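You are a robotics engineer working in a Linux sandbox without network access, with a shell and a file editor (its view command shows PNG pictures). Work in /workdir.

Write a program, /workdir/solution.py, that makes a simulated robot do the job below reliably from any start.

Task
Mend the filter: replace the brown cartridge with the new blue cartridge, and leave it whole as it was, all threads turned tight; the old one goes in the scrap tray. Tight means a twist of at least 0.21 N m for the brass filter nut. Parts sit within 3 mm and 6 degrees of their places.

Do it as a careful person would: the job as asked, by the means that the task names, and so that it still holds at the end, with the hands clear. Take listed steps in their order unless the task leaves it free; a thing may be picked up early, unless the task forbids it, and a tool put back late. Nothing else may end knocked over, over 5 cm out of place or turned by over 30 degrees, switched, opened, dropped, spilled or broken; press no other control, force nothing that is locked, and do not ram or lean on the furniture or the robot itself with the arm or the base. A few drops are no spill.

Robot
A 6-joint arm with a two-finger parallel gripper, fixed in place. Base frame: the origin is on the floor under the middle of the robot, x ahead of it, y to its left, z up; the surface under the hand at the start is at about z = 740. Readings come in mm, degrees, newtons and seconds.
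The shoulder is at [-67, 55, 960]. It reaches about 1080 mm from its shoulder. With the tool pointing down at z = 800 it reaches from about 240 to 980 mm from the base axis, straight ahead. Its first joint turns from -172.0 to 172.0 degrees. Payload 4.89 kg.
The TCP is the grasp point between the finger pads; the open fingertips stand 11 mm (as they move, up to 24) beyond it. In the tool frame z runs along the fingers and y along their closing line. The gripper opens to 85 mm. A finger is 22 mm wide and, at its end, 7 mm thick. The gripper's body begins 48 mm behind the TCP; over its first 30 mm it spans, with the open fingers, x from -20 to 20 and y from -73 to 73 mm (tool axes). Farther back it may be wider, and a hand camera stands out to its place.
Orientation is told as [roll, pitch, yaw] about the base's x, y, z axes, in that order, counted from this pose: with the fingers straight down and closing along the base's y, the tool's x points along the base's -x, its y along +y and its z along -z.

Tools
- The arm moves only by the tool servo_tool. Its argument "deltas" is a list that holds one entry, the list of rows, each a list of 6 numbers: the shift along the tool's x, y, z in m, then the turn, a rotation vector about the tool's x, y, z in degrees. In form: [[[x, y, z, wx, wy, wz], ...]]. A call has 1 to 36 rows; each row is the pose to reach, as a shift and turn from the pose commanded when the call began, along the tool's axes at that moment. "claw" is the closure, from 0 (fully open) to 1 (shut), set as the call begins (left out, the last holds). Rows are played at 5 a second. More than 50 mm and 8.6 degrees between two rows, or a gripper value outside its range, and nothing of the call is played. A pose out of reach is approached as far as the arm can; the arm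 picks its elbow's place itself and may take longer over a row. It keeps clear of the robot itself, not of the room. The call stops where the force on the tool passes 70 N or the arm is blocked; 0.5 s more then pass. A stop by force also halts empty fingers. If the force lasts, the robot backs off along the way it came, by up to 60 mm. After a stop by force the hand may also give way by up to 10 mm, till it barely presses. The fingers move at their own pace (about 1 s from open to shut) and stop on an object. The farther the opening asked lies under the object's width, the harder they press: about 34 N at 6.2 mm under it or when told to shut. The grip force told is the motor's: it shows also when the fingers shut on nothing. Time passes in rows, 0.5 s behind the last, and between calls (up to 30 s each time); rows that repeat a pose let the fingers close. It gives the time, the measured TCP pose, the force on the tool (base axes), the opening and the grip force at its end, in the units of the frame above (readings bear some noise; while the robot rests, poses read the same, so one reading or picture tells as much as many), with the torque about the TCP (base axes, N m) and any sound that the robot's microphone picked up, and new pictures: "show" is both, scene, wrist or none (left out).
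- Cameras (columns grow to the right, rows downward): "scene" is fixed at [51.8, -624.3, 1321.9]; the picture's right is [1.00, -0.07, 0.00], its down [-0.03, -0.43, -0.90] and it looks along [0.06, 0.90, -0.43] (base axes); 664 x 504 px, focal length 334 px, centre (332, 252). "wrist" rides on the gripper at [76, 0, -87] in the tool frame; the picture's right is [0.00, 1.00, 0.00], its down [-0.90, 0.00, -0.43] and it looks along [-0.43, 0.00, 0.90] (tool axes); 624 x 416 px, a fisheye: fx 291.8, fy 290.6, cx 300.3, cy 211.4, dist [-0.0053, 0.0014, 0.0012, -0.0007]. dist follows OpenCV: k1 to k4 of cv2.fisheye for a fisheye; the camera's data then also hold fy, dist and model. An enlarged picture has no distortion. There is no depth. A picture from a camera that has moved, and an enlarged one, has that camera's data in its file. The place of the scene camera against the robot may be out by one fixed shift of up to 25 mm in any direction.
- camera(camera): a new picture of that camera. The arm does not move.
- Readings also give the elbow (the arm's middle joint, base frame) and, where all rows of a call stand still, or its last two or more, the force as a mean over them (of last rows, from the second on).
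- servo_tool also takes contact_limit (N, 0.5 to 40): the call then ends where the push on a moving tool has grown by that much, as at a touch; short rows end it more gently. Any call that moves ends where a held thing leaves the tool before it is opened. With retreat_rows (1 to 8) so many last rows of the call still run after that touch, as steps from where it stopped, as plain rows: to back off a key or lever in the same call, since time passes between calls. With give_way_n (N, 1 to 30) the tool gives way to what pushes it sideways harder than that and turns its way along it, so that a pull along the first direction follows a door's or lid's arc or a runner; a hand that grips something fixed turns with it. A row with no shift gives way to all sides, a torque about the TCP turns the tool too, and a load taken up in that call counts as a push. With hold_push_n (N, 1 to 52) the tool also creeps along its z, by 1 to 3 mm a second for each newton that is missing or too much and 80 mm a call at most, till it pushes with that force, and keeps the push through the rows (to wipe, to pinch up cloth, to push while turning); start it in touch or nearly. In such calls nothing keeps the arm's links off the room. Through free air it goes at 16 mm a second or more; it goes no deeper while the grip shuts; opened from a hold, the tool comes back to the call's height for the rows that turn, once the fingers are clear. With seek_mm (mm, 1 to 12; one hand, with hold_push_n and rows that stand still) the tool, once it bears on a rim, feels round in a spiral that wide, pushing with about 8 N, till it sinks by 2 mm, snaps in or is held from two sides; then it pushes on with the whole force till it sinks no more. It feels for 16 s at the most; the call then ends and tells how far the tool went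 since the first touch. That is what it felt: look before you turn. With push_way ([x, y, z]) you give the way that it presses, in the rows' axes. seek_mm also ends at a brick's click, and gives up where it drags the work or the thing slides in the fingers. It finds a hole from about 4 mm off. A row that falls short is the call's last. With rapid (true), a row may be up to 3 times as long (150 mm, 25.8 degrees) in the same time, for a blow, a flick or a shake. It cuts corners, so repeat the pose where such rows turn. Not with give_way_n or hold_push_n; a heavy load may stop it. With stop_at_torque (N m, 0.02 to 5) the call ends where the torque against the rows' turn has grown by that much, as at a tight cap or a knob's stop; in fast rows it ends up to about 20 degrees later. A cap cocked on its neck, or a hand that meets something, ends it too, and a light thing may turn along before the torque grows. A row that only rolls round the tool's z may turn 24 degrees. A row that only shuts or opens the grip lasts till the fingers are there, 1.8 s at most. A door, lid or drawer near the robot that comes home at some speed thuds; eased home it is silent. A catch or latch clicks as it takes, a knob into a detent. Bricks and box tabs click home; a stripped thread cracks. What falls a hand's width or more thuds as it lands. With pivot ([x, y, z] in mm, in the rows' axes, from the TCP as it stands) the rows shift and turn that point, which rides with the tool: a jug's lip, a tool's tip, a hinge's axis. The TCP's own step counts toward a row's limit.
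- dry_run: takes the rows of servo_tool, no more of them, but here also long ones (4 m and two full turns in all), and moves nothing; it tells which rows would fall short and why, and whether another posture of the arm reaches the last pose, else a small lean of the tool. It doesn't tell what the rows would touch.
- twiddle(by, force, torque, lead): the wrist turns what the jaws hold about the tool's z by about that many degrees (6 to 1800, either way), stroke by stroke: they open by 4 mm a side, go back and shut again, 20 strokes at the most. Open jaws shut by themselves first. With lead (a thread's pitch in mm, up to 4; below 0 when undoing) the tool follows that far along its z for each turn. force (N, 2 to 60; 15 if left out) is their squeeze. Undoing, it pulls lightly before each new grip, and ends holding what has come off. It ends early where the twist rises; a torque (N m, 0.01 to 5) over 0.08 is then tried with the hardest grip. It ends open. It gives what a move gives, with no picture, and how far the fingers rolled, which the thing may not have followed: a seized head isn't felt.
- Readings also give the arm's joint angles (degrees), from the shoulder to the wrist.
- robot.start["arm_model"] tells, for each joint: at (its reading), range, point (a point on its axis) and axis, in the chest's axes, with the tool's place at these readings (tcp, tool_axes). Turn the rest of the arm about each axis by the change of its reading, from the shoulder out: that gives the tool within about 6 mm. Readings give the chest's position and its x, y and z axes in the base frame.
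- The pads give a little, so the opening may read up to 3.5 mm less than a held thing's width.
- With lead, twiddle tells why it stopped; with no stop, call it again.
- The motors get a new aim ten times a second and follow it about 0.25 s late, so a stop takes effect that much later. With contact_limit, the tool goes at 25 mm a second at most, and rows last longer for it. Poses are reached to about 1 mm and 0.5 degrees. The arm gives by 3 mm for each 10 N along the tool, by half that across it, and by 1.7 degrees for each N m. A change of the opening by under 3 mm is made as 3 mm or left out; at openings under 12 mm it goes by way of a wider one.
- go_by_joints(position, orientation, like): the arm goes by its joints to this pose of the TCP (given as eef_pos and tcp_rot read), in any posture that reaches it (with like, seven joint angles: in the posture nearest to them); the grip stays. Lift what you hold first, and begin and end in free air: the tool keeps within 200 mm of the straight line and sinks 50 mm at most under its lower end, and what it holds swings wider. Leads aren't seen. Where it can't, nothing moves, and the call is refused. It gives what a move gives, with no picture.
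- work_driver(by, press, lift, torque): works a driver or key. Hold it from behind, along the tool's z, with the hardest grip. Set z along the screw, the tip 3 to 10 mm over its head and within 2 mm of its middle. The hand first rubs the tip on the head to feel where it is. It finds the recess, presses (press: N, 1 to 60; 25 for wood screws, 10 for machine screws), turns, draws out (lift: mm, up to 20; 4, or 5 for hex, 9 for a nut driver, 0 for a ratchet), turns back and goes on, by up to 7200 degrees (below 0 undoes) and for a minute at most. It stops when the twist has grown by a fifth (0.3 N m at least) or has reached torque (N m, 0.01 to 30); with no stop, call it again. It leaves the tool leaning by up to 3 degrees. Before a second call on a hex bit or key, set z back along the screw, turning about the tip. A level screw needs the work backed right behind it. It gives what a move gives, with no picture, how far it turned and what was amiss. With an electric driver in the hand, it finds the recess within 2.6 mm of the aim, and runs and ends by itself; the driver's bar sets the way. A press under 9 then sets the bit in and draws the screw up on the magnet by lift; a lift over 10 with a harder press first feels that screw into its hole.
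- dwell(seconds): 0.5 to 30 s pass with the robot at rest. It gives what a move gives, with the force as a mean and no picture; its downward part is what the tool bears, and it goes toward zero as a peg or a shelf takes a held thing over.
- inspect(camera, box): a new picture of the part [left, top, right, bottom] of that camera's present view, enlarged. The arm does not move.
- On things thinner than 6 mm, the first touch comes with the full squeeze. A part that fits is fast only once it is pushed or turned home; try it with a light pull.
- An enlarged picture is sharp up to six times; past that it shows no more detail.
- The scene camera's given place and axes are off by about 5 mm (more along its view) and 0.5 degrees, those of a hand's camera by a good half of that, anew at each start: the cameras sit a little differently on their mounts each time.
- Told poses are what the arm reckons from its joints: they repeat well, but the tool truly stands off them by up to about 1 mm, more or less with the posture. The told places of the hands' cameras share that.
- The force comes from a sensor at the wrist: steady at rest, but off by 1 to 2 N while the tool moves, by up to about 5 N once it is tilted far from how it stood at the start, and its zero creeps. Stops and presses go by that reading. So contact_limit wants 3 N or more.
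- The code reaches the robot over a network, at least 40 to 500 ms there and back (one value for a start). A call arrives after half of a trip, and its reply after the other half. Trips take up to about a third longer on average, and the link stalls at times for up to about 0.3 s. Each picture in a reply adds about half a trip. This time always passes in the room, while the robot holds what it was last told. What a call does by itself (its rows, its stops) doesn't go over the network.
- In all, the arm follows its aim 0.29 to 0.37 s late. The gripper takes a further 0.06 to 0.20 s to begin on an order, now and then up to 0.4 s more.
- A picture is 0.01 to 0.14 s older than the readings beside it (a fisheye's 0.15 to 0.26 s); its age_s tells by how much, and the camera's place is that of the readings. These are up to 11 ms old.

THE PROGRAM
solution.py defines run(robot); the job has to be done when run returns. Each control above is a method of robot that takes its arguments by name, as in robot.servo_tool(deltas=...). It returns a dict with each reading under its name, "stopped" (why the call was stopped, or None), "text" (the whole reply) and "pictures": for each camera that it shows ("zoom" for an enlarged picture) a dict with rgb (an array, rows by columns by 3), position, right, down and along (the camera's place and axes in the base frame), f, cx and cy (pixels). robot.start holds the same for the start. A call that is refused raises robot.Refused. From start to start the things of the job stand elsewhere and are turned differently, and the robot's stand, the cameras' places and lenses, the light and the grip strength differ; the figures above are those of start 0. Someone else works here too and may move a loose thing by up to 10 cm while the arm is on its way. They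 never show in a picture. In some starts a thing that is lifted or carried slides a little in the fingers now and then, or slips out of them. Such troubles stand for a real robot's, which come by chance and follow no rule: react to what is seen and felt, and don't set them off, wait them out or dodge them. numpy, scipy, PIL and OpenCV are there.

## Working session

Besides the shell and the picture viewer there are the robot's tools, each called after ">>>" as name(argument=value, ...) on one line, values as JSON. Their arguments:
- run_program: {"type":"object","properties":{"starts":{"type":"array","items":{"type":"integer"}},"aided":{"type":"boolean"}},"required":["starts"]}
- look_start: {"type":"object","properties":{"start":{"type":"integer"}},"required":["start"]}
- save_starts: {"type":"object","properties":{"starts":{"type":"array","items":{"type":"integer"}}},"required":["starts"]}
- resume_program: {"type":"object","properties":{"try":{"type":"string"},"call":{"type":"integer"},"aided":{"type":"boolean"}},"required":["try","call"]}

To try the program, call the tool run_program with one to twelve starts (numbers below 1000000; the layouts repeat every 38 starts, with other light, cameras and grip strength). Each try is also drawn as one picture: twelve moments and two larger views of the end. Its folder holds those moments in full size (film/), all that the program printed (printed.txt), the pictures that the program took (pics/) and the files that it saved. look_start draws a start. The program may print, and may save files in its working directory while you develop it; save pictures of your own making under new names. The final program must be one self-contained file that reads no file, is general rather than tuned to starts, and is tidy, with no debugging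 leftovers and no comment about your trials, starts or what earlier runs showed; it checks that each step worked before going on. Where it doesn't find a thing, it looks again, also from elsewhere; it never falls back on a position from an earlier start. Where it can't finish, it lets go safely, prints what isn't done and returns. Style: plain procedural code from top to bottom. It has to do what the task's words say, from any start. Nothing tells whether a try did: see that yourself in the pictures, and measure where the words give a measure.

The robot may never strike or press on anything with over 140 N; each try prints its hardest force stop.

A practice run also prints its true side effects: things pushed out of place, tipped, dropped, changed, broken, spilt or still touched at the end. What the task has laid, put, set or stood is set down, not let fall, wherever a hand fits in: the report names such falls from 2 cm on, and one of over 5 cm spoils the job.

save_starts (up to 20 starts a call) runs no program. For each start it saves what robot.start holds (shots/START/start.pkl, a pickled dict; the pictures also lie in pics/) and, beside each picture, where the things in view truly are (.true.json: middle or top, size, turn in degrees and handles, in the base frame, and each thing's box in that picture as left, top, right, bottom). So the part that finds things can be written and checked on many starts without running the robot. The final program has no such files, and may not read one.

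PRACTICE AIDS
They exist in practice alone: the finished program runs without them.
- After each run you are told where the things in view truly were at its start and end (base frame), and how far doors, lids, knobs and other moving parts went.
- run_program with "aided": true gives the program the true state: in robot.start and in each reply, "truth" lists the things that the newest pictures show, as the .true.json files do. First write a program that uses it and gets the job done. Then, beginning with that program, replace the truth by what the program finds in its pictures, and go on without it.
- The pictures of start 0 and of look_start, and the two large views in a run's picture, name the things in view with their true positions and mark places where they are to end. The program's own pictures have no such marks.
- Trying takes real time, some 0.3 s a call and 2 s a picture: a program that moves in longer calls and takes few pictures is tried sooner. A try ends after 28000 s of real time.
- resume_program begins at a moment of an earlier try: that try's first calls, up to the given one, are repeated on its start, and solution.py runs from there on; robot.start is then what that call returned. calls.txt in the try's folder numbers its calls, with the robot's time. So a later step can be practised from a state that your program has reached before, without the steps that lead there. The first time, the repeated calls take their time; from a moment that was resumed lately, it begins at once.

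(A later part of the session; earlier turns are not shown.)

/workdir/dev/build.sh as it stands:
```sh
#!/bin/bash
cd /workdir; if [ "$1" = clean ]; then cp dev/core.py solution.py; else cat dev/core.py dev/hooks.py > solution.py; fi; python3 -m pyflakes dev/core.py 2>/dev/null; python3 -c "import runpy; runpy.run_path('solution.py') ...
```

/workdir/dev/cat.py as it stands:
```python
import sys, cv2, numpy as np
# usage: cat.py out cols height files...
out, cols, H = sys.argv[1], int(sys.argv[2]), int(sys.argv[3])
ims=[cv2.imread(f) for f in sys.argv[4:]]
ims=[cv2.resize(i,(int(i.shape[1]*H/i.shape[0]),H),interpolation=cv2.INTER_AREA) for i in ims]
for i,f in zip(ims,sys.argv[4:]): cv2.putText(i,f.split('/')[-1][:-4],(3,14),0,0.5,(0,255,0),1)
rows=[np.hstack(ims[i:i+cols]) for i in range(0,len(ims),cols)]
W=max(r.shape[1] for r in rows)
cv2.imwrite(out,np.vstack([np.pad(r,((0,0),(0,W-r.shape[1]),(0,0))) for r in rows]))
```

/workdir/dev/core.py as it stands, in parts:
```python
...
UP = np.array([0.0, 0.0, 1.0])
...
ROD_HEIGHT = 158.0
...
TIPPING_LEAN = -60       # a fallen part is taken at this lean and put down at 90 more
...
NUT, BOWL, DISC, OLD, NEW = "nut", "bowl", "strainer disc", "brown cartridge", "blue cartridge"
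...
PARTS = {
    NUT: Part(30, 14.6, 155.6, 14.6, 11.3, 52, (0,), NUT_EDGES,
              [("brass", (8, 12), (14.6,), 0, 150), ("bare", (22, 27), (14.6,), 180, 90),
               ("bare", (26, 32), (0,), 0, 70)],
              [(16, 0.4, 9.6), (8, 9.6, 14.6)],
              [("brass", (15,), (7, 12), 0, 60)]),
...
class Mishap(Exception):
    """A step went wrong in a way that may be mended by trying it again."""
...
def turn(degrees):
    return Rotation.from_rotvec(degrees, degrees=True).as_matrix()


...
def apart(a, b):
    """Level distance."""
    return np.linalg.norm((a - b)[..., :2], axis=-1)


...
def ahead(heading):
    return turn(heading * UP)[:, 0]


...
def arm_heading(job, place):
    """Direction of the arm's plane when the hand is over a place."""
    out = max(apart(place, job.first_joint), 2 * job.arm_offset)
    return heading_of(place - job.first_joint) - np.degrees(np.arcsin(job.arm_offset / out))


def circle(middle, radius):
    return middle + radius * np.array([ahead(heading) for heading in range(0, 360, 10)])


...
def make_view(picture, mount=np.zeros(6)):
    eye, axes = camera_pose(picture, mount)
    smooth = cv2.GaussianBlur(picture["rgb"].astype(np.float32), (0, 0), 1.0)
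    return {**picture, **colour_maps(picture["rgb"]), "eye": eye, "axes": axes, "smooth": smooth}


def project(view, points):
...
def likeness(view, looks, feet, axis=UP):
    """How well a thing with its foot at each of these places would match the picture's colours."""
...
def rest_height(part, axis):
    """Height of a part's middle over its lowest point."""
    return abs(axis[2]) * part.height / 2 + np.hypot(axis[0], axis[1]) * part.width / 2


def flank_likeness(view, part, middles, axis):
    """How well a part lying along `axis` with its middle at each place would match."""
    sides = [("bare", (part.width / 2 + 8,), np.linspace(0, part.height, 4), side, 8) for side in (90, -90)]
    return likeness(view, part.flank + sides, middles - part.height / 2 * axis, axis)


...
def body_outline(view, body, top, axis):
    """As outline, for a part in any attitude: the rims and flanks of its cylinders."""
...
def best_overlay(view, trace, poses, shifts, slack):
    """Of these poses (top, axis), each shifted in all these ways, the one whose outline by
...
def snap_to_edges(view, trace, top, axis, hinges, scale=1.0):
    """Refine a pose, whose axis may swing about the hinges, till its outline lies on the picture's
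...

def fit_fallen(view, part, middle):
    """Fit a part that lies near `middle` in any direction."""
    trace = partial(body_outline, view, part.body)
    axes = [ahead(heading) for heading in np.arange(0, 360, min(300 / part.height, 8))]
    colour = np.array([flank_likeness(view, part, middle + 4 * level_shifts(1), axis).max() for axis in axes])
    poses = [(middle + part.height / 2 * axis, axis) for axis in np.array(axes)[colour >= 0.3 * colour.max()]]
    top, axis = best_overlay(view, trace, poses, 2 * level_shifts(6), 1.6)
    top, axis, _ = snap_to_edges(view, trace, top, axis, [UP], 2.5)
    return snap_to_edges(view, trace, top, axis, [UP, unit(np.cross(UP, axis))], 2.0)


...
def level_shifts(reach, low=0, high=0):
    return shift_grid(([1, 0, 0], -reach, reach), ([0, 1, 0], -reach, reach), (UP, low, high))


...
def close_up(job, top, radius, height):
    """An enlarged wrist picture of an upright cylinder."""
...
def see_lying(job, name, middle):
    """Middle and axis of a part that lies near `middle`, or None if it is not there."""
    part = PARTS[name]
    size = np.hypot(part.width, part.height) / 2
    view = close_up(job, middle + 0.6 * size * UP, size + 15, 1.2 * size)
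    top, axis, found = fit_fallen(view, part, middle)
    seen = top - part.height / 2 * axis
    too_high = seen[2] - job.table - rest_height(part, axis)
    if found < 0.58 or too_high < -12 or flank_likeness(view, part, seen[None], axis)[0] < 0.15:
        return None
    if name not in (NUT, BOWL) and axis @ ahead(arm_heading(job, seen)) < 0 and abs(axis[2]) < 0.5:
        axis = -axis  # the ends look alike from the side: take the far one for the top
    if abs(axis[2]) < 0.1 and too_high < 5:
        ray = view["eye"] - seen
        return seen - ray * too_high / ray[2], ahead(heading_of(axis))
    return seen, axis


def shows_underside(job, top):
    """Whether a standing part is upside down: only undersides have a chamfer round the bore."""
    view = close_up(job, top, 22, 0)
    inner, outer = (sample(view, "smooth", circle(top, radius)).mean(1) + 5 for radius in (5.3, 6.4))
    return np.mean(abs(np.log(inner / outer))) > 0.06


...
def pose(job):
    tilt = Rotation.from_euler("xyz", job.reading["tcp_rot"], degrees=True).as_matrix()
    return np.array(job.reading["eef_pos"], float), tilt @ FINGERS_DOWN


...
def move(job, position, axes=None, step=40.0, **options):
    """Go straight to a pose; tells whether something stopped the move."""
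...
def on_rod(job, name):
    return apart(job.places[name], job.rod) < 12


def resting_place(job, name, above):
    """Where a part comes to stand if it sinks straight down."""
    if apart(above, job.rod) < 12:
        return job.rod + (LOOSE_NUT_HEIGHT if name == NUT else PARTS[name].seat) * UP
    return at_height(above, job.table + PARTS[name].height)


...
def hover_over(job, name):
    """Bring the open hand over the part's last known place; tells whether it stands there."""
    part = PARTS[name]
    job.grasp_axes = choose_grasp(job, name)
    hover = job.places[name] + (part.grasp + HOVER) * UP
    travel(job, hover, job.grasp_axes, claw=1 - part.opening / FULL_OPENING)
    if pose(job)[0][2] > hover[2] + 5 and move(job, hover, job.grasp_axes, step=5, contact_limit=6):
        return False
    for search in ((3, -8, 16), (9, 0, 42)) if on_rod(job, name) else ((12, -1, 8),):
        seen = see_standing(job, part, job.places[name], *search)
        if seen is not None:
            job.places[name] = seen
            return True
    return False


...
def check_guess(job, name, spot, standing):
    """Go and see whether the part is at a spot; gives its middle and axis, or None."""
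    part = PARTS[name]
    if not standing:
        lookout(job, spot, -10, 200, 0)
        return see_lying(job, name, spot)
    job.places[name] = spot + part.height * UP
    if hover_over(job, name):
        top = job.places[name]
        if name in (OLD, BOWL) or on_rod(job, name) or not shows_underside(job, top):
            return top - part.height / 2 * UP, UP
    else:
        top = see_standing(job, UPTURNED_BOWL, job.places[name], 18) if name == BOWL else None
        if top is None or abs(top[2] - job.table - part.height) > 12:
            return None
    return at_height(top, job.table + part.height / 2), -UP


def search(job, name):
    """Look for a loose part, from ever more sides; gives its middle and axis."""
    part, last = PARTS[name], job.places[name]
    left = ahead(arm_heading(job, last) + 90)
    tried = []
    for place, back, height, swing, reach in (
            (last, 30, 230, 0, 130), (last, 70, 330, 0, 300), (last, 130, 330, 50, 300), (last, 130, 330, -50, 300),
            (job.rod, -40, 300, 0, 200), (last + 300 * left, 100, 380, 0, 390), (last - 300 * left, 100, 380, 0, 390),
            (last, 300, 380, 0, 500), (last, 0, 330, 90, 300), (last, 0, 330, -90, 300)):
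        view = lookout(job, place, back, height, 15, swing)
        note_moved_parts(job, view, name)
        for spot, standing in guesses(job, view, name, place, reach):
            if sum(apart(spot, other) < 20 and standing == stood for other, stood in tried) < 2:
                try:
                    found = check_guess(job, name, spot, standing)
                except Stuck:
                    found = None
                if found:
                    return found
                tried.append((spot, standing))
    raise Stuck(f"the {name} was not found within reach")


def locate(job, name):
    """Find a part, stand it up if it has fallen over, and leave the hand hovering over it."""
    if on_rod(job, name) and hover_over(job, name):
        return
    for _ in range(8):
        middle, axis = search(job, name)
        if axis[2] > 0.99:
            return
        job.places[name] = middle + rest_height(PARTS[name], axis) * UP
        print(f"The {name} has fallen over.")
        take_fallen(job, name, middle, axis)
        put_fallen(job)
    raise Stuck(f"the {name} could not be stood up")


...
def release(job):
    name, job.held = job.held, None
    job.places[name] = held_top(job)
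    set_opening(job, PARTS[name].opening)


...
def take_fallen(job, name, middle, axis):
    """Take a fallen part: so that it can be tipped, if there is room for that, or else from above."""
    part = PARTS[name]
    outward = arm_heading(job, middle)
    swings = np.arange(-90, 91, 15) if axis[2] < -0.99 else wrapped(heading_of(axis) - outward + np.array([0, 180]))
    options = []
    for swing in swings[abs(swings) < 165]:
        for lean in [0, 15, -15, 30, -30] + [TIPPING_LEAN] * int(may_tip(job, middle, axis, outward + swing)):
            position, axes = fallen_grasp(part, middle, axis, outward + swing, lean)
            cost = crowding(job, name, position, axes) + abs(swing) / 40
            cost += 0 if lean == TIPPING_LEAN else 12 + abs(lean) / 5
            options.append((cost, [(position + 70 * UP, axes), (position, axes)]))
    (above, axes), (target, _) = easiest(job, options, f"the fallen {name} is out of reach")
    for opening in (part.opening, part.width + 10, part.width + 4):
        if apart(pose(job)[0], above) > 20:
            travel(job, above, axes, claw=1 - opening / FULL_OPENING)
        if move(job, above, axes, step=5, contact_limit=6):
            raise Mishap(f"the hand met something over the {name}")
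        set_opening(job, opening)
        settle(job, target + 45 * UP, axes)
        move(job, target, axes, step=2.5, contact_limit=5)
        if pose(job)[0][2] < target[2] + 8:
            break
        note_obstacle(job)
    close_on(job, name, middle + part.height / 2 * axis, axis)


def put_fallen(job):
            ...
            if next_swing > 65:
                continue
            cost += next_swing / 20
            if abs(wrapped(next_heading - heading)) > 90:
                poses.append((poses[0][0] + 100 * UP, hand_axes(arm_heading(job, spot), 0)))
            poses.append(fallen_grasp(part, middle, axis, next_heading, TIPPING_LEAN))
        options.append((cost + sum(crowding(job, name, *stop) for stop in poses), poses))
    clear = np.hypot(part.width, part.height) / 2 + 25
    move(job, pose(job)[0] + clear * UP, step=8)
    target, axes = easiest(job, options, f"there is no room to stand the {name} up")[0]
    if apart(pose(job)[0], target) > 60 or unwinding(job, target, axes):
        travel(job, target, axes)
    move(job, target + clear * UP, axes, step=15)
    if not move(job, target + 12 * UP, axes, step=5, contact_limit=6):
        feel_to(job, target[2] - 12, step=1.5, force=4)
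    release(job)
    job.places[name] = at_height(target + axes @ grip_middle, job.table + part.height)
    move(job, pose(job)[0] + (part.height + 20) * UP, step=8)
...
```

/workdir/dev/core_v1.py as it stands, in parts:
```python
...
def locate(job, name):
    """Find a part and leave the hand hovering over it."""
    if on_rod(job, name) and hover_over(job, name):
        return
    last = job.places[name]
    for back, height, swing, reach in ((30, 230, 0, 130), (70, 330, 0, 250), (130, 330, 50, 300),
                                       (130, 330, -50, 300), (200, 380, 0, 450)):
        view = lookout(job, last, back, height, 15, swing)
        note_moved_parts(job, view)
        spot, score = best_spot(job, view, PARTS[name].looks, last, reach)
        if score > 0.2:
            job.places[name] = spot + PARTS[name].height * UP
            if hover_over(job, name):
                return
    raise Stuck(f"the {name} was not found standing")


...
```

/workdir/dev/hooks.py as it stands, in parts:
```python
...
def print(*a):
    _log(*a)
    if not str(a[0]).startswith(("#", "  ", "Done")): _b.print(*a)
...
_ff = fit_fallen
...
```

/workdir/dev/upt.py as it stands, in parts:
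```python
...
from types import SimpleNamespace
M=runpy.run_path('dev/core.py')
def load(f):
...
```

>>> run_program(starts=[11,30,31,33,34,35,36,37,16,17], aided=true)

```text
start 11: the program ran to its end; ended at 880 s after 640 calls; force stops 0; side effects: none; picture: runs/016_start11/film.png
truly, at the start (base frame, mm): blue cartridge middle [197.0, 811.0, 777.0], turned -34.0 degrees; strainer disc middle [0.0, 835.0, 867.0], turned 0.0 degrees; clear filter bowl middle [0.0, 835.0, 828.0], turned 0.0 degrees; brass filter nut middle [0.0, 835.0, 888.0], turned 0.0 degrees; brown cartridge middle [0.0, 835.0, 822.0], turned 0.0 degrees; scrap top [350.0, 835.0, 744.0], turned 0.0 degrees
truly, at the end (base frame, mm): blue cartridge middle [0.0, 835.0, 822.0], turned 11.0 degrees; clear filter bowl middle [1.0, 836.0, 828.0], turned 165.0 degrees; brass filter nut middle [0.0, 835.0, 888.0], turned -99.0 degrees; brown cartridge middle [350.0, 834.0, 781.0], turned -14.0 degrees; scrap top [350.0, 835.0, 744.0], turned 0.0 degrees; leaflet middle [-47.0, 1045.0, 873.0], turned -9.0 degrees; scrap tray middle [350.0, 835.0, 752.0], turned 0.0 degrees
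Trying again: INJECTED drop of bowl.
The bowl has fallen over.
The bowl has fallen over.
INJECTED flip of blue cartridge
The blue cartridge has fallen over.
Trying again: INJECTED drop of blue cartridge.
Trying again: the blue cartridge slipped out of the fingers.
Trying again: the strainer disc slipped out of the fingers.
The nut is down and took 0.31 N m.
The filter is mended.

start 30: the program ran to its end; ended at 1211 s after 855 calls; force stops 0; side effects: none; picture: runs/016_start30/film.png
truly, at the start (base frame, mm): blue cartridge middle [627.0, -162.0, 777.0], turned 170.0 degrees; strainer disc middle [835.0, 50.0, 867.0], turned -90.0 degrees; clear filter bowl middle [835.0, 50.0, 828.0], turned -90.0 degrees; brass filter nut middle [835.0, 50.0, 888.0], turned -90.0 degrees; brown cartridge middle [835.0, 50.0, 822.0], turned -90.0 degrees; scrap top [835.0, -300.0, 744.0], turned -90.0 degrees
truly, at the end (base frame, mm): blue cartridge middle [835.0, 51.0, 822.0], turned -169.0 degrees; strainer disc middle [835.0, 49.0, 867.0], turned -20.0 degrees; clear filter bowl middle [835.0, 51.0, 828.0], turned 27.0 degrees; brass filter nut middle [835.0, 50.0, 888.0], turned 173.0 degrees; brown cartridge middle [835.0, -301.0, 781.0], turned -125.0 degrees; scrap top [835.0, -300.0, 744.0], turned -90.0 degrees; leaflet middle [1034.0, 40.0, 873.0], turned -99.0 degrees; scrap tray middle [835.0, -300.0, 752.0], turned -90.0 degrees
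Trying again: INJECTED drop of strainer disc.
The strainer disc has fallen over.
The strainer disc has fallen over.
Trying again: INJECTED drop of brown cartridge.
The brown cartridge has fallen over.
Trying again: INJECTED drop of brown cartridge.
The brown cartridge has fallen over.
The brown cartridge has fallen over.
INJECTED flip of blue cartridge
The blue cartridge has fallen over.
INJECTED flip of bowl
The bowl has fallen over.
The bowl has fallen over.
The bowl has fallen over.
The bowl has fallen over.
The nut is down and took 0.33 N m.
The filter is mended.

start 31: the program ran to its end; ended at 761 s after 489 calls; force stops 0; side effects: none; picture: runs/016_start31/film.png
truly, at the start (base frame, mm): blue cartridge middle [480.0, 467.0, 777.0], turned 123.0 degrees; strainer disc middle [484.0, 696.0, 867.0], turned -45.0 degrees; clear filter bowl middle [484.0, 696.0, 828.0], turned -45.0 degrees; brass filter nut middle [484.0, 696.0, 888.0], turned -45.0 degrees; brown cartridge middle [484.0, 696.0, 822.0], turned -45.0 degrees; scrap top [732.0, 449.0, 744.0], turned -45.0 degrees
truly, at the end (base frame, mm): blue cartridge middle [485.0, 697.0, 822.0], turned 132.0 degrees; strainer disc middle [485.0, 697.0, 867.0], turned -18.0 degrees; clear filter bowl middle [484.0, 696.0, 828.0], turned 125.0 degrees; brass filter nut middle [484.0, 696.0, 888.0], turned 144.0 degrees; brown cartridge middle [732.0, 447.0, 781.0], turned -70.0 degrees; scrap top [732.0, 449.0, 744.0], turned -45.0 degrees; leaflet middle [589.0, 1020.0, 873.0], turned -47.0 degrees; scrap tray middle [732.0, 449.0, 752.0], turned -45.0 degrees
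Trying again: INJECTED drop of bowl.
The bowl has fallen over.
The bowl has fallen over.
Trying again: the nut slipped out of the fingers.
The nut is down and took 0.34 N m.
The filter is mended.

start 33: the program ran to its end; ended at 272 s after 245 calls; force stops 0; side effects: none; picture: runs/016_start33/film.png
truly, at the start (base frame, mm): blue cartridge middle [174.0, 587.0, 777.0], turned -146.0 degrees; strainer disc middle [50.0, 785.0, 867.0], turned 0.0 degrees; clear filter bowl middle [50.0, 785.0, 828.0], turned 0.0 degrees; brass filter nut middle [50.0, 785.0, 888.0], turned 0.0 degrees; brown cartridge middle [50.0, 785.0, 822.0], turned 0.0 degrees; scrap top [400.0, 785.0, 744.0], turned 0.0 degrees
truly, at the end (base frame, mm): blue cartridge middle [174.0, 587.0, 777.0], turned -146.0 degrees; strainer disc middle [50.0, 785.0, 867.0], turned 0.0 degrees; clear filter bowl middle [50.0, 785.0, 828.0], turned 0.0 degrees; brass filter nut middle [54.0, 785.0, 900.0], turned -76.0 degrees; brown cartridge middle [50.0, 785.0, 822.0], turned 0.0 degrees; scrap top [400.0, 785.0, 744.0], turned 0.0 degrees; leaflet middle [-16.0, 1016.0, 873.0], turned -18.0 degrees; scrap tray middle [400.0, 785.0, 752.0], turned 0.0 degrees
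Trying again: the nut slipped out of the fingers.
Stopped: the nut was not found within reach. Not done: take off the nut; take off the bowl; take off the strainer disc; put the brown cartridge in the scrap tray; fit the blue cartridge; refit the strainer disc; refit the bowl; screw the nut tight.

start 34: the program ran to its end; ended at 998 s after 697 calls; force stops 0; side effects: none; picture: runs/016_start34/film.png
truly, at the start (base frame, mm): blue cartridge middle [645.0, 339.0, 777.0], turned -174.0 degrees; strainer disc middle [520.0, 520.0, 867.0], turned -45.0 degrees; clear filter bowl middle [520.0, 520.0, 828.0], turned -45.0 degrees; brass filter nut middle [520.0, 520.0, 888.0], turned -45.0 degrees; brown cartridge middle [520.0, 520.0, 822.0], turned -45.0 degrees; scrap top [767.0, 272.0, 744.0], turned -45.0 degrees
truly, at the end (base frame, mm): blue cartridge middle [520.0, 520.0, 822.0], turned -115.0 degrees; clear filter bowl middle [519.0, 519.0, 828.0], turned -116.0 degrees; brass filter nut middle [520.0, 520.0, 888.0], turned 50.0 degrees; brown cartridge middle [768.0, 272.0, 781.0], turned -113.0 degrees; scrap top [767.0, 272.0, 744.0], turned -45.0 degrees; leaflet middle [631.0, 696.0, 873.0], turned -28.0 degrees; scrap tray middle [767.0, 272.0, 752.0], turned -45.0 degrees
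Trying again: the strainer disc slipped out of the fingers.
Trying again: INJECTED drop of strainer disc.
The strainer disc has fallen over.
The strainer disc has fallen over.
Trying again: INJECTED drop of brown cartridge.
INJECTED flip of blue cartridge
The blue cartridge has fallen over.
INJECTED flip of bowl
The bowl has fallen over.
The bowl has fallen over.
The bowl has fallen over.
The bowl has fallen over.
Trying again: INJECTED drop of nut.
The nut is down and took 0.33 N m.
The filter is mended.

start 35: the program ran to its end; ended at 840 s after 589 calls; force stops 0; side effects: none; picture: runs/016_start35/film.png
truly, at the start (base frame, mm): blue cartridge middle [355.0, 526.0, 777.0], turned 103.0 degrees; strainer disc middle [414.0, 626.0, 867.0], turned -45.0 degrees; clear filter bowl middle [414.0, 626.0, 828.0], turned -45.0 degrees; brass filter nut middle [414.0, 626.0, 888.0], turned -45.0 degrees; brown cartridge middle [414.0, 626.0, 822.0], turned -45.0 degrees; scrap top [544.0, 367.0, 744.0], turned -33.0 degrees; scrap tray middle [544.0, 367.0, 752.0], turned -33.0 degrees
truly, at the end (base frame, mm): blue cartridge middle [414.0, 626.0, 822.0], turned 90.0 degrees; clear filter bowl middle [414.0, 626.0, 828.0], turned 157.0 degrees; brass filter nut middle [414.0, 626.0, 888.0], turned -159.0 degrees; brown cartridge middle [546.0, 364.0, 781.0], turned -56.0 degrees; scrap top [544.0, 367.0, 744.0], turned -33.0 degrees; leaflet middle [603.0, 791.0, 873.0], turned -30.0 degrees; scrap tray middle [544.0, 367.0, 752.0], turned -33.0 degrees
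Trying again: INJECTED drop of bowl.
The bowl has fallen over.
The bowl has fallen over.
Trying again: INJECTED drop of brown cartridge.
INJECTED flip of blue cartridge
The blue cartridge has fallen over.
Trying again: the blue cartridge slipped out of the fingers.
Trying again: INJECTED drop of blue cartridge.
The nut is down and took 0.35 N m.
The filter is mended.

start 36: the program ran to its end; ended at 908 s after 619 calls; force stops 0; side effects: none; picture: runs/016_start36/film.png
truly, at the start (base frame, mm): blue cartridge middle [516.0, -545.0, 777.0], turned 127.0 degrees; strainer disc middle [626.0, -414.0, 867.0], turned -135.0 degrees; clear filter bowl middle [626.0, -414.0, 828.0], turned -135.0 degrees; brass filter nut middle [626.0, -414.0, 888.0], turned -135.0 degrees; brown cartridge middle [626.0, -414.0, 822.0], turned -135.0 degrees; scrap top [378.0, -661.0, 744.0], turned -135.0 degrees
truly, at the end (base frame, mm): blue cartridge middle [625.0, -413.0, 822.0], turned -153.0 degrees; strainer disc middle [626.0, -414.0, 867.0], turned -136.0 degrees; clear filter bowl middle [625.0, -413.0, 828.0], turned -125.0 degrees; brass filter nut middle [626.0, -414.0, 888.0], turned 58.0 degrees; brown cartridge middle [378.0, -665.0, 781.0], turned -30.0 degrees; scrap top [378.0, -662.0, 744.0], turned -135.0 degrees; leaflet middle [810.0, -549.0, 873.0], turned -152.0 degrees; scrap tray middle [378.0, -662.0, 752.0], turned -135.0 degrees
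Trying again: INJECTED drop of nut.
Trying again: the arm would be in its own way.
Trying again: INJECTED drop of brown cartridge.
The brown cartridge has fallen over.
The brown cartridge has fallen over.
The blue cartridge has fallen over.
The blue cartridge has fallen over.
The blue cartridge has fallen over.
The blue cartridge has fallen over.
The nut is down and took 0.40 N m.
The filter is mended.

start 37: the program ran to its end; ended at 973 s after 704 calls; force stops 0; side effects: none; picture: runs/016_start37/film.png
truly, at the start (base frame, mm): blue cartridge middle [865.0, 493.0, 777.0], turned 55.0 degrees; strainer disc middle [661.0, 590.0, 867.0], turned -45.0 degrees; clear filter bowl middle [661.0, 590.0, 828.0], turned -45.0 degrees; brass filter nut middle [661.0, 590.0, 888.0], turned -45.0 degrees; brown cartridge middle [661.0, 590.0, 822.0], turned -45.0 degrees; scrap top [909.0, 343.0, 744.0], turned -45.0 degrees
truly, at the end (base frame, mm): blue cartridge middle [661.0, 590.0, 822.0], turned 67.0 degrees; clear filter bowl middle [661.0, 590.0, 828.0], turned -52.0 degrees; brass filter nut middle [661.0, 590.0, 888.0], turned 93.0 degrees; brown cartridge middle [911.0, 341.0, 781.0], turned -151.0 degrees; scrap top [909.0, 343.0, 744.0], turned -45.0 degrees; leaflet middle [758.0, 897.0, 873.0], turned -40.0 degrees; scrap tray middle [909.0, 343.0, 752.0], turned -45.0 degrees
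Trying again: INJECTED drop of nut.
The nut has fallen over.
The nut has fallen over.
Trying again: INJECTED drop of nut.
The nut has fallen over.
The nut has fallen over.
Trying again: INJECTED drop of brown cartridge.
The brown cartridge has fallen over.
The brown cartridge has fallen over.
INJECTED flip of blue cartridge
The blue cartridge has fallen over.
The nut is down and took 0.36 N m.
The filter is mended.

start 16: the program ran to its end; ended at 1393 s after 1169 calls; force stops 0; side effects: none; picture: runs/016_start16/film.png
truly, at the start (base frame, mm): blue cartridge middle [153.0, 834.0, 777.0], turned 59.0 degrees; strainer disc middle [0.0, 785.0, 867.0], turned 0.0 degrees; clear filter bowl middle [0.0, 785.0, 828.0], turned 0.0 degrees; brass filter nut middle [0.0, 785.0, 888.0], turned 0.0 degrees; brown cartridge middle [0.0, 785.0, 822.0], turned 0.0 degrees; scrap top [199.0, 649.0, 744.0], turned 135.0 degrees
truly, at the end (base frame, mm): blue cartridge middle [0.0, 785.0, 822.0], turned 29.0 degrees; clear filter bowl middle [0.0, 785.0, 828.0], turned -166.0 degrees; brass filter nut middle [0.0, 785.0, 888.0], turned -61.0 degrees; brown cartridge middle [199.0, 650.0, 781.0], turned -19.0 degrees; scrap top [199.0, 649.0, 744.0], turned 135.0 degrees; leaflet middle [-160.0, 1039.0, 873.0], turned -15.0 degrees; scrap tray middle [199.0, 649.0, 752.0], turned 135.0 degrees
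INJECTED flip of blue cartridge
The blue cartridge has fallen over.
Trying again: INJECTED drop of bowl.
Trying again: the bowl has been moved.
The bowl has fallen over.
Trying again: the bowl slipped out of the fingers.
The bowl has fallen over.
The bowl has fallen over.
Trying again: INJECTED drop of nut.
The nut has fallen over.
The nut has fallen over.
Trying again: the nut slipped out of the fingers.
The nut has fallen over.
The nut has fallen over.
The nut has fallen over.
The nut is down and took 0.38 N m.
The filter is mended.

start 17: the program ran to its end; ended at 941 s after 654 calls; force stops 0; side effects: none; picture: runs/016_start17/film.png
truly, at the start (base frame, mm): blue cartridge middle [693.0, -53.0, 777.0], turned -89.0 degrees; strainer disc middle [785.0, 50.0, 867.0], turned -90.0 degrees; clear filter bowl middle [785.0, 50.0, 828.0], turned -90.0 degrees; brass filter nut middle [785.0, 50.0, 888.0], turned -90.0 degrees; brown cartridge middle [785.0, 50.0, 822.0], turned -90.0 degrees; scrap top [785.0, -300.0, 744.0], turned -90.0 degrees
truly, at the end (base frame, mm): blue cartridge middle [784.0, 50.0, 822.0], turned -89.0 degrees; strainer disc middle [784.0, 50.0, 867.0], turned -59.0 degrees; clear filter bowl middle [786.0, 50.0, 828.0], turned -74.0 degrees; brass filter nut middle [785.0, 50.0, 888.0], turned 137.0 degrees; brown cartridge middle [786.0, -302.0, 781.0], turned -115.0 degrees; scrap top [785.0, -300.0, 744.0], turned -90.0 degrees; leaflet middle [1008.0, 23.0, 873.0], turned -94.0 degrees; scrap tray middle [785.0, -300.0, 752.0], turned -90.0 degrees
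Trying again: INJECTED drop of nut.
Trying again: INJECTED drop of blue cartridge.
The blue cartridge has fallen over.
The blue cartridge has fallen over.
Trying again: INJECTED drop of strainer disc.
INJECTED flip of bowl
The bowl has fallen over.
The bowl has fallen over.
The bowl has fallen over.
The bowl has fallen over.
The nut is down and took 0.31 N m.
The filter is mended.
```

```bash
cd /workdir && n=$(grep -n "slipped" runs/016_start33/log.txt | head -1 | cut -d: -f1); sed -n "$((n-6)),$((n+22))p" runs/016_start33/log.txt | grep -v " dry " | cut -c1-230; ls runs/016_start33/pics/*.png | sed -n 9,16p;  python3 dev/cat.py /tmp/a.png 3 400 $(ls runs/016_start33/pics/*.png | sed -n 9,14p)
```

```text
#82 136.8 roll<regrip_nut<unscrew p[49.2, 784.8, 911.4] r[0.0, -0.3, -79.4] F[-0.2, 0.1, 0.8] Tz0.01 g52.4/0.0
#83 138.4 set_opening<close_on<regrip_nut p[49.0, 784.7, 911.5] r[-0.1, -0.3, -79.3] F[-0.54, -0.11, 0.74] Tz0.02 g32.0/38.8
#84 142.5 roll<unscrew<bring p[48.9, 784.8, 912.2] r[0.0, -0.1, -119.1] F[-0.1, 0.2, 0.7] Tz0.01 g32.0/39.1
#85 143.5 roll<unscrew<bring p[48.9, 784.8, 916.3] r[0.0, -0.1, -119.2] F[-0.4, -0.4, -0.3] Tz0.01 g32.0/38.6
#86 146.0 roll<unscrew<bring p[49.1, 785.0, 918.6] r[-0.3, 0.0, 81.1] F[-0.5, 0.2, 0.3] Tz0.0 g32.0/39.1
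#87 147.9 feel_to<lift<lift p[49.0, 784.8, 942.8] r[-0.2, 0.0, 81.2] F[-0.3, 0.7, 0.4] Tz0.0 g17.7/0.0 stopped in row 6: the held thing left the tool; the commanded pose is now the measured one
Trying again: the nut slipped out of the fingers.
#88 149.6 set_opening<back_off<bring p[49.0, 784.8, 942.8] r[-0.2, 0.0, 81.2] F[-0.35, 0.87, 0.23] Tz0.0 g52.4/0.0
#89 150.7 back_off<bring<run p[49.0, 784.8, 942.8] r[-0.2, 0.0, 81.2] F[-0.4, 0.9, 0.23] Tz0.0 g52.4/0.0
#91 151.8 travel<hover_over<locate p[48.8, 784.8, 958.5] r[-0.2, 0.0, 81.2] F[-0.3, -0.3, 0.3] Tz-0.01 g52.4/0.0
#92 pic close_up<see_standing<hover_over
   FIT fit_part<see_standing<hover_over<locate top [ 50.77 782.03 909.22] d [ 1.53 -2.82  7.22] swing 0.00 found 0.25 cpu 0.0 true brass fil [54.0, 785.0, 900.0] tilt 39 yaw -76.0
#93 pic close_up<see_standing<hover_over
   FIT fit_part<see_standing<hover_over<locate top [ 57.58 787.85 898.8 ] d [ 8.33  2.99 -3.2 ] swing 0.00 found 0.40 cpu 0.1 true brass fil [54.0, 785.0, 900.0] tilt 39 yaw -76.0
#96 153.6 travel<lookout<search p[45.0, 755.5, 969.1] r[0.4, -15.0, 80.8] F[-0.5, -0.2, -0.3] Tz-0.05 g52.4/0.1
#97 pic look<lookout<search
   SPOT blue/(20,) [ 65. 480. 739.] 0.00
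   LYING [([91.0, 911.0, 754.0], 0.33), ([67.0, 915.0, 754.0], 0.22), ([79.0, 891.0, 754.0], 0.17)]
#100 155.6 travel<lookout<search p[38.0, 715.4, 1069.2] r[-0.1, -15.1, 80.9] F[-0.5, 0.8, 0.0] Tz-0.05 g52.4/0.2
#101 pic look<lookout<search
   SPOT blue/(20,) [173. 585. 739.] 0.41
   LYING [([73.0, 885.0, 754.0], 0.37), ([85.0, 857.0, 754.0], 0.21), ([73.0, 913.0, 754.0], 0.17)]
   GUESS nut [ 73.25 884.86 754.  ] False
#104 158.3 travel<lookout<check_guess p[69.4, 860.1, 937.6] r[-0.2, 0.0, 80.5] F[0.1, -0.6, 1.1] Tz0.01 g52.4/0.0
#105 pic look<lookout<check_guess
#106 pic close_up<see_lying<check_guess
   FALLEN mid [ 69.55 892.27 745.56] axis [0.36 0.91 0.21] found 0.39
   GUESSED None true [54.0, 785.0, 900.0] 39 -76.0
#109 161.2 travel<lookout<search p[134.0, 686.8, 1069.6] r[0.2, -15.0, 130.5] F[-0.7, 0.8, 0.9] Tz-0.03 g52.4/0.0
runs/016_start33/pics/028_zoom.png
runs/016_start33/pics/032_zoom.png
runs/016_start33/pics/044_zoom.png
runs/016_start33/pics/113_zoom.png
runs/016_start33/pics/114_zoom.png
runs/016_start33/pics/118_wrist.png
runs/016_start33/pics/123_wrist.png
runs/016_start33/pics/127_wrist.png
```

View /tmp/a.png

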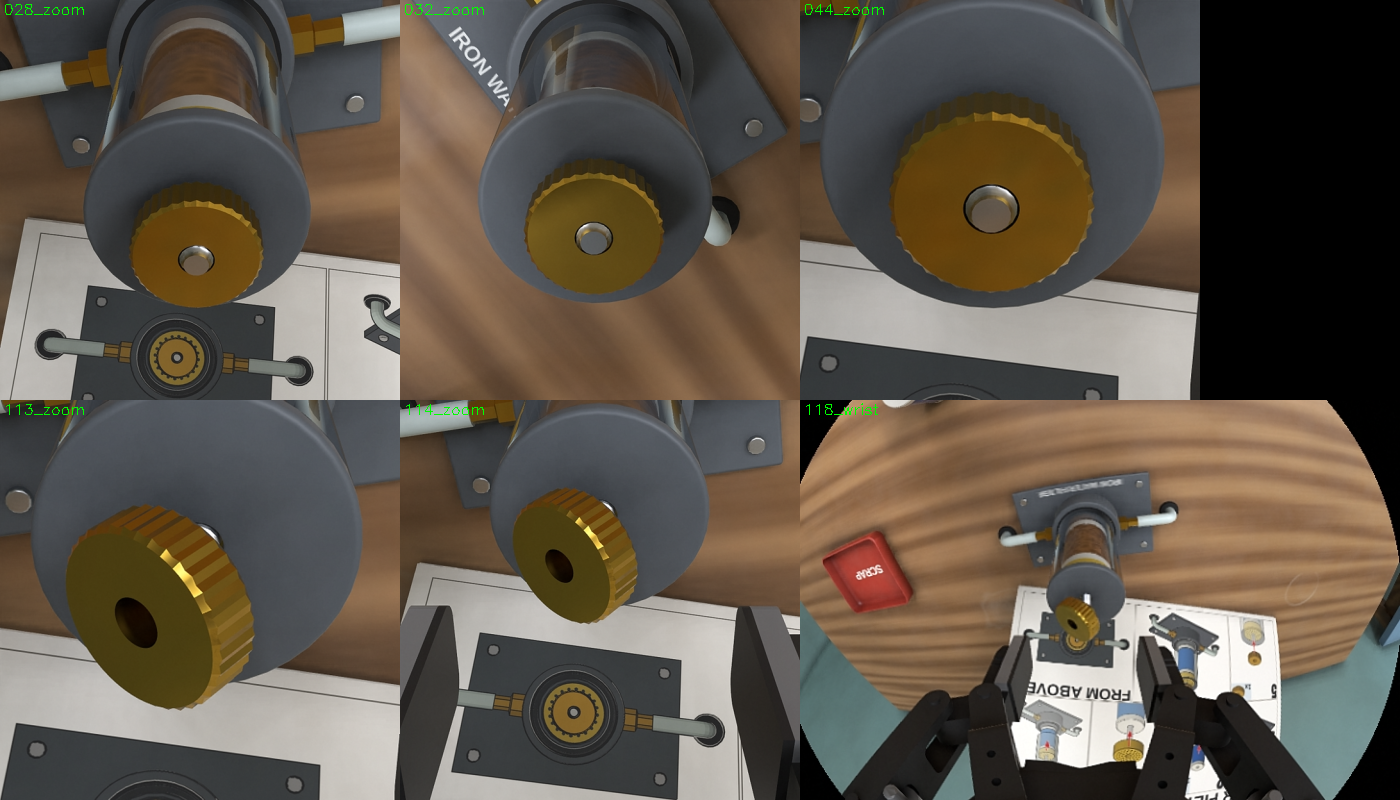

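```bash
cd /workdir && python3 - <<'E'
p='dev/core.py'; s=open(p).read()
def rep(a,b,n=1):
    global s
    assert s.count(a)==n,(a,s.count(a))
    s=s.replace(a,b)
rep('''def fit_fallen(view, part, middle):
    """Fit a part that lies near `middle` in any direction."""
    trace = partial(body_outline, view, part.body)
    axes = [ahead(heading) for heading in np.arange(0, 360, min(300 / part.height, 8))]
    colour = np.array([flank_likeness(view, part, middle + 4 * level_shifts(1), axis).max() for axis in axes])
    poses = [(middle + part.height / 2 * axis, axis) for axis in np.array(axes)[colour >= 0.3 * colour.max()]]
    top, axis = best_overlay(view, trace, poses, 2 * level_shifts(6), 1.6)
    top, axis, _ = snap_to_edges(view, trace, top, axis, [UP], 2.5)
''','''def fit_fallen(view, part, poses, shifts):
    """Fit a part that is not upright, starting from the best of these poses and shifts."""
    trace = partial(body_outline, view, part.body)
    top, axis = best_overlay(view, trace, poses, shifts, 1.6)
    top, axis, _ = snap_to_edges(view, trace, top, axis, [UP], 2.5)
''')
rep('''    top, axis, found = fit_fallen(view, part, middle)
''','''    axes = np.array([ahead(heading) for heading in np.arange(0, 360, min(300 / part.height, 8))])
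    colour = np.array([flank_likeness(view, part, middle + 4 * level_shifts(1), axis).max() for axis in axes])
    poses = [(middle + part.height / 2 * axis, axis) for axis in axes[colour >= 0.3 * colour.max()]]
    top, axis, found = fit_fallen(view, part, poses, 2 * level_shifts(6))
''')
rep('''def shows_underside(job, top):''','''def see_cocked(job, name):
    """Middle and axis of a part that hangs askew on the rod's tip, or None if it is not there."""
    part = PARTS[name]
    tip = job.rod + ROD_HEIGHT * UP
    view = close_up(job, tip + part.bore * UP, part.width / 2 + 20, part.height + 15)
    axes = [turn(tilt * ahead(heading)) @ UP for tilt in range(6, 60, 8) for heading in range(0, 360, 15)]
    poses = [(tip + (part.bore - 3) * axis, axis) for axis in axes]
    top, axis, found = fit_fallen(view, part, poses, 1.5 * level_shifts(2, -2, 2))
    colour = likeness(view, part.looks[:1], (top - part.height * axis)[None], axis)[0]
    return (top - part.height / 2 * axis, axis) if found > 0.58 and colour > 0.5 else None


def shows_underside(job, top):''')
rep('''    job.places[name] = spot + part.height * UP
    if hover_over(job, name):
        top = job.places[name]
        if name in (OLD, BOWL) or on_rod(job, name) or not shows_underside(job, top):
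            return top - part.height / 2 * UP, UP
    else:
''','''    job.places[name] = resting_place(job, name, spot)
    if hover_over(job, name):
        top = job.places[name]
        if name in (OLD, BOWL) or on_rod(job, name) or not shows_underside(job, top):
            return top - part.height / 2 * UP, UP
    elif on_rod(job, name):
        return see_cocked(job, name)
    else:
''')
rep('''    part, last = PARTS[name], job.places[name]
    left = ahead(arm_heading(job, last) + 90)
    tried = []
''','''    last = job.places[name]
    found = check_guess(job, name, job.rod, True) if apart(last, job.rod) < 40 else None
    if found:
        return found
    left = ahead(arm_heading(job, last) + 90)
    tried = []
''')
rep('''    if on_rod(job, name) and hover_over(job, name):
        return
    for _ in range(8):
        middle, axis = search(job, name)
        if axis[2] > 0.99:
            return
        job.places[name] = middle + rest_height(PARTS[name], axis) * UP
''','''    for _ in range(8):
        middle, axis = search(job, name)
        job.places[name] = middle + rest_height(PARTS[name], axis) * UP
        if axis[2] > 0.99:
            return
''')
rep('''            cost += 0 if lean == TIPPING_LEAN else 12 + abs(lean) / 5
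''','''            askew = np.degrees(np.arctan2(axis @ ahead(outward + swing), axis[2])) + lean
            cost += 0 if lean == TIPPING_LEAN else 12 + abs((askew + 45) % 90 - 45) / 5
''')
open(p,'w').write(s)
p='dev/hooks.py'; s=open(p).read()
rep('''def fit_fallen(view, part, middle):
    r = _ff(view, part, middle)''','''def fit_fallen(view, part, *a):
    r = _ff(view, part, *a)''')
open(p,'w').write(s)
E
grep CAL runs/016_start33/log.txt; cat > dev/cock.py <<'E'
import json,glob,sys,cv2,numpy as np,time
sys.path.insert(0,'dev'); import core as C
from types import SimpleNamespace
def load(f):
    d=json.load(open(f[:-4]+'.json')); d['rgb']=cv2.imread(f)[...,::-1].copy(); return d
import re
l=[x for x in open('runs/016_start33/log.txt') if 'CAL' in x][0]
mount,rod=[np.array(x.split(),float) for x in re.findall(r'\[(.*?)\]',l)]
job=SimpleNamespace(rod=rod,table=rod[2])
for i,f in enumerate(['113','114','044']):
    f=f'runs/016_start33/pics/{f}_zoom.png'
    v=C.make_view(load(f),mount); C.close_up=lambda *a:v
    ff=C.fit_fallen
    def g(*a):
        r=ff(*a); print(r); g.r=r; return r
    C.fit_fallen=g; t=time.time(); print(C.see_cocked(job,C.NUT),time.time()-t); C.fit_fallen=ff
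    im=cv2.imread(f)
    for q in C.project(v,C.body_outline(v,C.PARTS[C.NUT].body,*g.r[:2])[0]): cv2.circle(im,tuple(int(x) for x in q),2,(0,255,0),-1)
    cv2.imwrite(f'/tmp/u{i}.png',im)
E
python3 dev/cock.py; python3 dev/cat.py /tmp/a.png 3 400 /tmp/u[012].png
```

```text
   CAL mount [ 2.7  -0.65 -4.97  0.28 -0.19 -0.1 ] rod [ 49.25 784.86 739.  ] heading 80.89857644035467 board pts 7934
(array([ 58.51144245, 785.27710487, 903.07803974]), array([0.65546899, 0.02830872, 0.75469134]), np.float64(0.86))
(array([ 53.72651883, 785.0704512 , 897.56879294]), array([0.65546899, 0.02830872, 0.75469134])) 0.14524364471435547
(array([ 58.47834982, 785.28700865, 903.18825536]), array([0.65667929, 0.02740884, 0.75367172]), np.float64(0.86))
(array([ 53.68459098, 785.0869241 , 897.6864518 ]), array([0.65667929, 0.02740884, 0.75367172])) 0.13641357421875
(array([ 50.50295294, 786.96883964, 889.86596801]), array([ 0.17291352, -0.53699225,  0.82567563]), np.float64(0.7272727272727273))
(array([ 49.24068423, 790.88888303, 883.83853593]), array([ 0.17291352, -0.53699225,  0.82567563])) 0.14065861701965332
```

View /tmp/a.png

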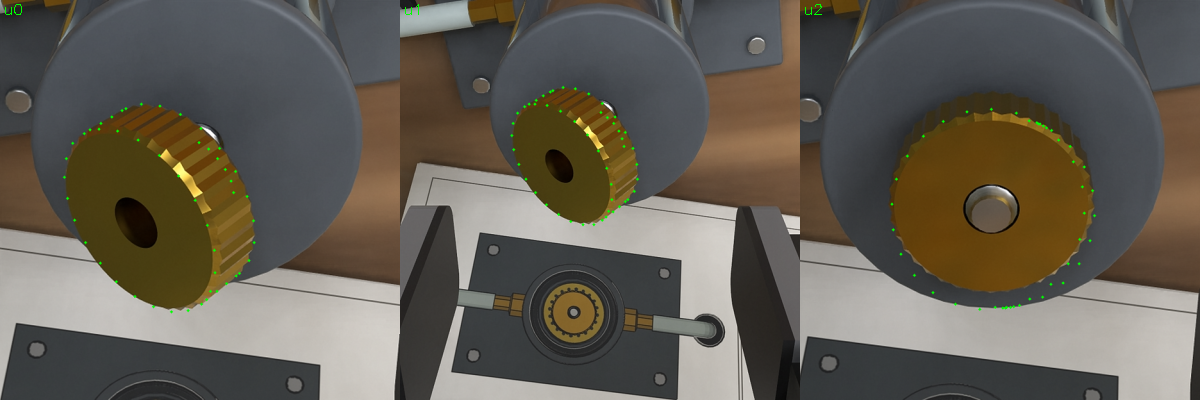

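```bash
cd /workdir && python3 - <<'E'
p='dev/core.py'; s=open(p).read()
def rep(a,b,n=1):
    global s
    assert s.count(a)==n,(a,s.count(a))
    s=s.replace(a,b)
rep('''    return (top - part.height / 2 * axis, axis) if found > 0.58 and colour > 0.5 else None
''','''    if found < 0.58 or colour < 0.5 or np.linalg.norm(top - part.bore * axis - tip) > 12:
        return None
    return top - part.height / 2 * axis, axis
''')
rep('((3, -8, 16), (9, 0, 42))','((3, -10, 16), (9, 0, 42))')
rep('''    move(job, pose(job)[0] + clear * UP, step=8)
''','''    if move(job, pose(job)[0] + clear * UP, step=5, contact_limit=15):
        release(job)
        raise Mishap(f"the fallen {name} is caught")
''')
open(p,'w').write(s)
E
n=$(grep -n "own way" runs/016_start36/log.txt | head -1 | cut -d: -f1); sed -n "$((n-5)),$((n+3))p" runs/016_start36/log.txt | grep -v " pic \|SPOT" | cut -c1-200; echo; grep "GUESSED\|UNDER\|fallen over\|Trying" runs/016_start16/log.txt | cut -c1-150 | awk '/GUESSED None/{n++; next} {if(n) print "   (" n " x None)"; n=0; print}'
```

```text
   FIT fit_part<see_held<lift<lift top [ 625.82 -414.54  933.46] d [ 0.27 -0.5  -0.24] swing 0.18 found 0.98 cpu 0.0 true strainer  [626.0, -413.0, 926.0] tilt 0 yaw -135.0
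#167 260.7 travel<lift<bring p[417.6, -186.1, 942.7] r[0.1, -0.1, -47.3] F[0.2, -1.0, -0.8] Tz0.01 g44.0/36.1
#168 dry would fall short: row 2 (row 2: the arm would meet the robot's body; short by 4.0 mm and 7.0 degrees; no clear posture r
#169 261.9 lift<bring<run p[417.6, -186.3, 939.8] r[0.1, 0.0, -47.3] F[0.3, -0.6, -0.6] Tz0.01 g44.0/35.5
#170 dry would fall short: row 7, 8, 9, 10, 11 (row 7: the arm would meet the robot's body; short by 4.0 mm and 7.0 degrees; no c
Trying again: the arm would be in its own way.
#171 263.1 lift<lift<bring p[417.6, -186.1, 942.9] r[0.1, -0.1, -47.3] F[0.0, -0.6, -1.0] Tz0.02 g44.0/35.3
   FIT fit_part<see_held<lift<lift top [ 417.91 -186.68  933.81] d [-0.   -0.05 -0.15] swing 0.01 found 0.97 cpu 0.0 true strainer  [418.0, -186.0, 926.0] tilt 0 yaw -135.0

   UNDER 0.006
   GUESSED (array([152.54, 834.1 , 776.06]), array([0., 0., 1.])) true [153.0, 834.0, 777.0] 0 59.0
The blue cartridge has fallen over.
   UNDER 0.008
   GUESSED (array([-179.38,  520.13,  776.22]), array([0., 0., 1.])) true [-180.0, 520.0, 777.0] 0 46.0
   UNDER 0.008
   GUESSED (array([ 99.18, 524.12, 746.83]), array([0., 0., 1.])) true [99.0, 524.0, 748.0] 0 0.0
   GUESSED (array([-194.18,  690.06,  791.21]), array([0., 0., 1.])) true [-194.0, 690.0, 792.0] 0 0.0
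Trying again: INJECTED drop of bowl.
   (14 x None)
   GUESSED (array([-22.13, 694.31, 792.1 ]), array([0., 0., 1.])) true [-159.0, 694.0, 769.0] 90 34.0
Trying again: the bowl has been moved.
   (6 x None)
   GUESSED (array([-158.91,  693.68,  768.43]), array([ 0.56, -0.83,  0.  ])) true [-159.0, 694.0, 769.0] 90 34.0
The bowl has fallen over.
Trying again: the bowl slipped out of the fingers.
   (9 x None)
   GUESSED (array([-50.76, 464.77, 768.14]), array([0.1 , 0.99, 0.  ])) true [-51.0, 465.0, 769.0] 90 174.0
The bowl has fallen over.
   (1 x None)
   GUESSED (array([-211.71,  598.7 ,  768.46]), array([0.12, 0.99, 0.  ])) true [-212.0, 599.0, 769.0] 90 173.0
The bowl has fallen over.
   GUESSED (array([-199.06,  690.92,  791.31]), array([0., 0., 1.])) true [-199.0, 691.0, 792.0] 0 -150.0
   UNDER 0.007
   GUESSED (array([-40.04, 619.64, 745.69]), array([0., 0., 1.])) true [-40.0, 619.0, 747.0] 0 -79.0
Trying again: INJECTED drop of nut.
   UNDER 0.332
   GUESSED (array([-21.68, 579.68, 746.2 ]), array([-0., -0., -1.])) true [-22.0, 579.0, 747.0] 180 93.0
The nut has fallen over.
   GUESSED (array([-41.67, 615.87, 754.02]), array([-0.84,  0.55,  0.  ])) true [-42.0, 616.0, 755.0] 90 -123.0
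The nut has fallen over.
   UNDER 0.013
   GUESSED (array([-39.7 , 620.48, 745.63]), array([0., 0., 1.])) true [-40.0, 620.0, 747.0] 0 -148.0
Trying again: the nut slipped out of the fingers.
   (1 x None)
   UNDER 0.203
   GUESSED (array([-161.13,  724.89,  746.2 ]), array([-0., -0., -1.])) true [-166.0, 727.0, 747.0] 180 21.0
The nut has fallen over.
   UNDER 0.350
   GUESSED (array([-41.87, 622.65, 746.2 ]), array([-0., -0., -1.])) true [-42.0, 622.0, 747.0] 180 75.0
The nut has fallen over.
   GUESSED (array([-42.34, 615.81, 754.04]), array([-0.84,  0.54,  0.  ])) true [-42.0, 616.0, 755.0] 90 57.0
The nut has fallen over.
   UNDER 0.011
   GUESSED (array([-39.84, 620.37, 746.03]), array([0., 0., 1.])) true [-40.0, 620.0, 747.0] 0 -31.0
```

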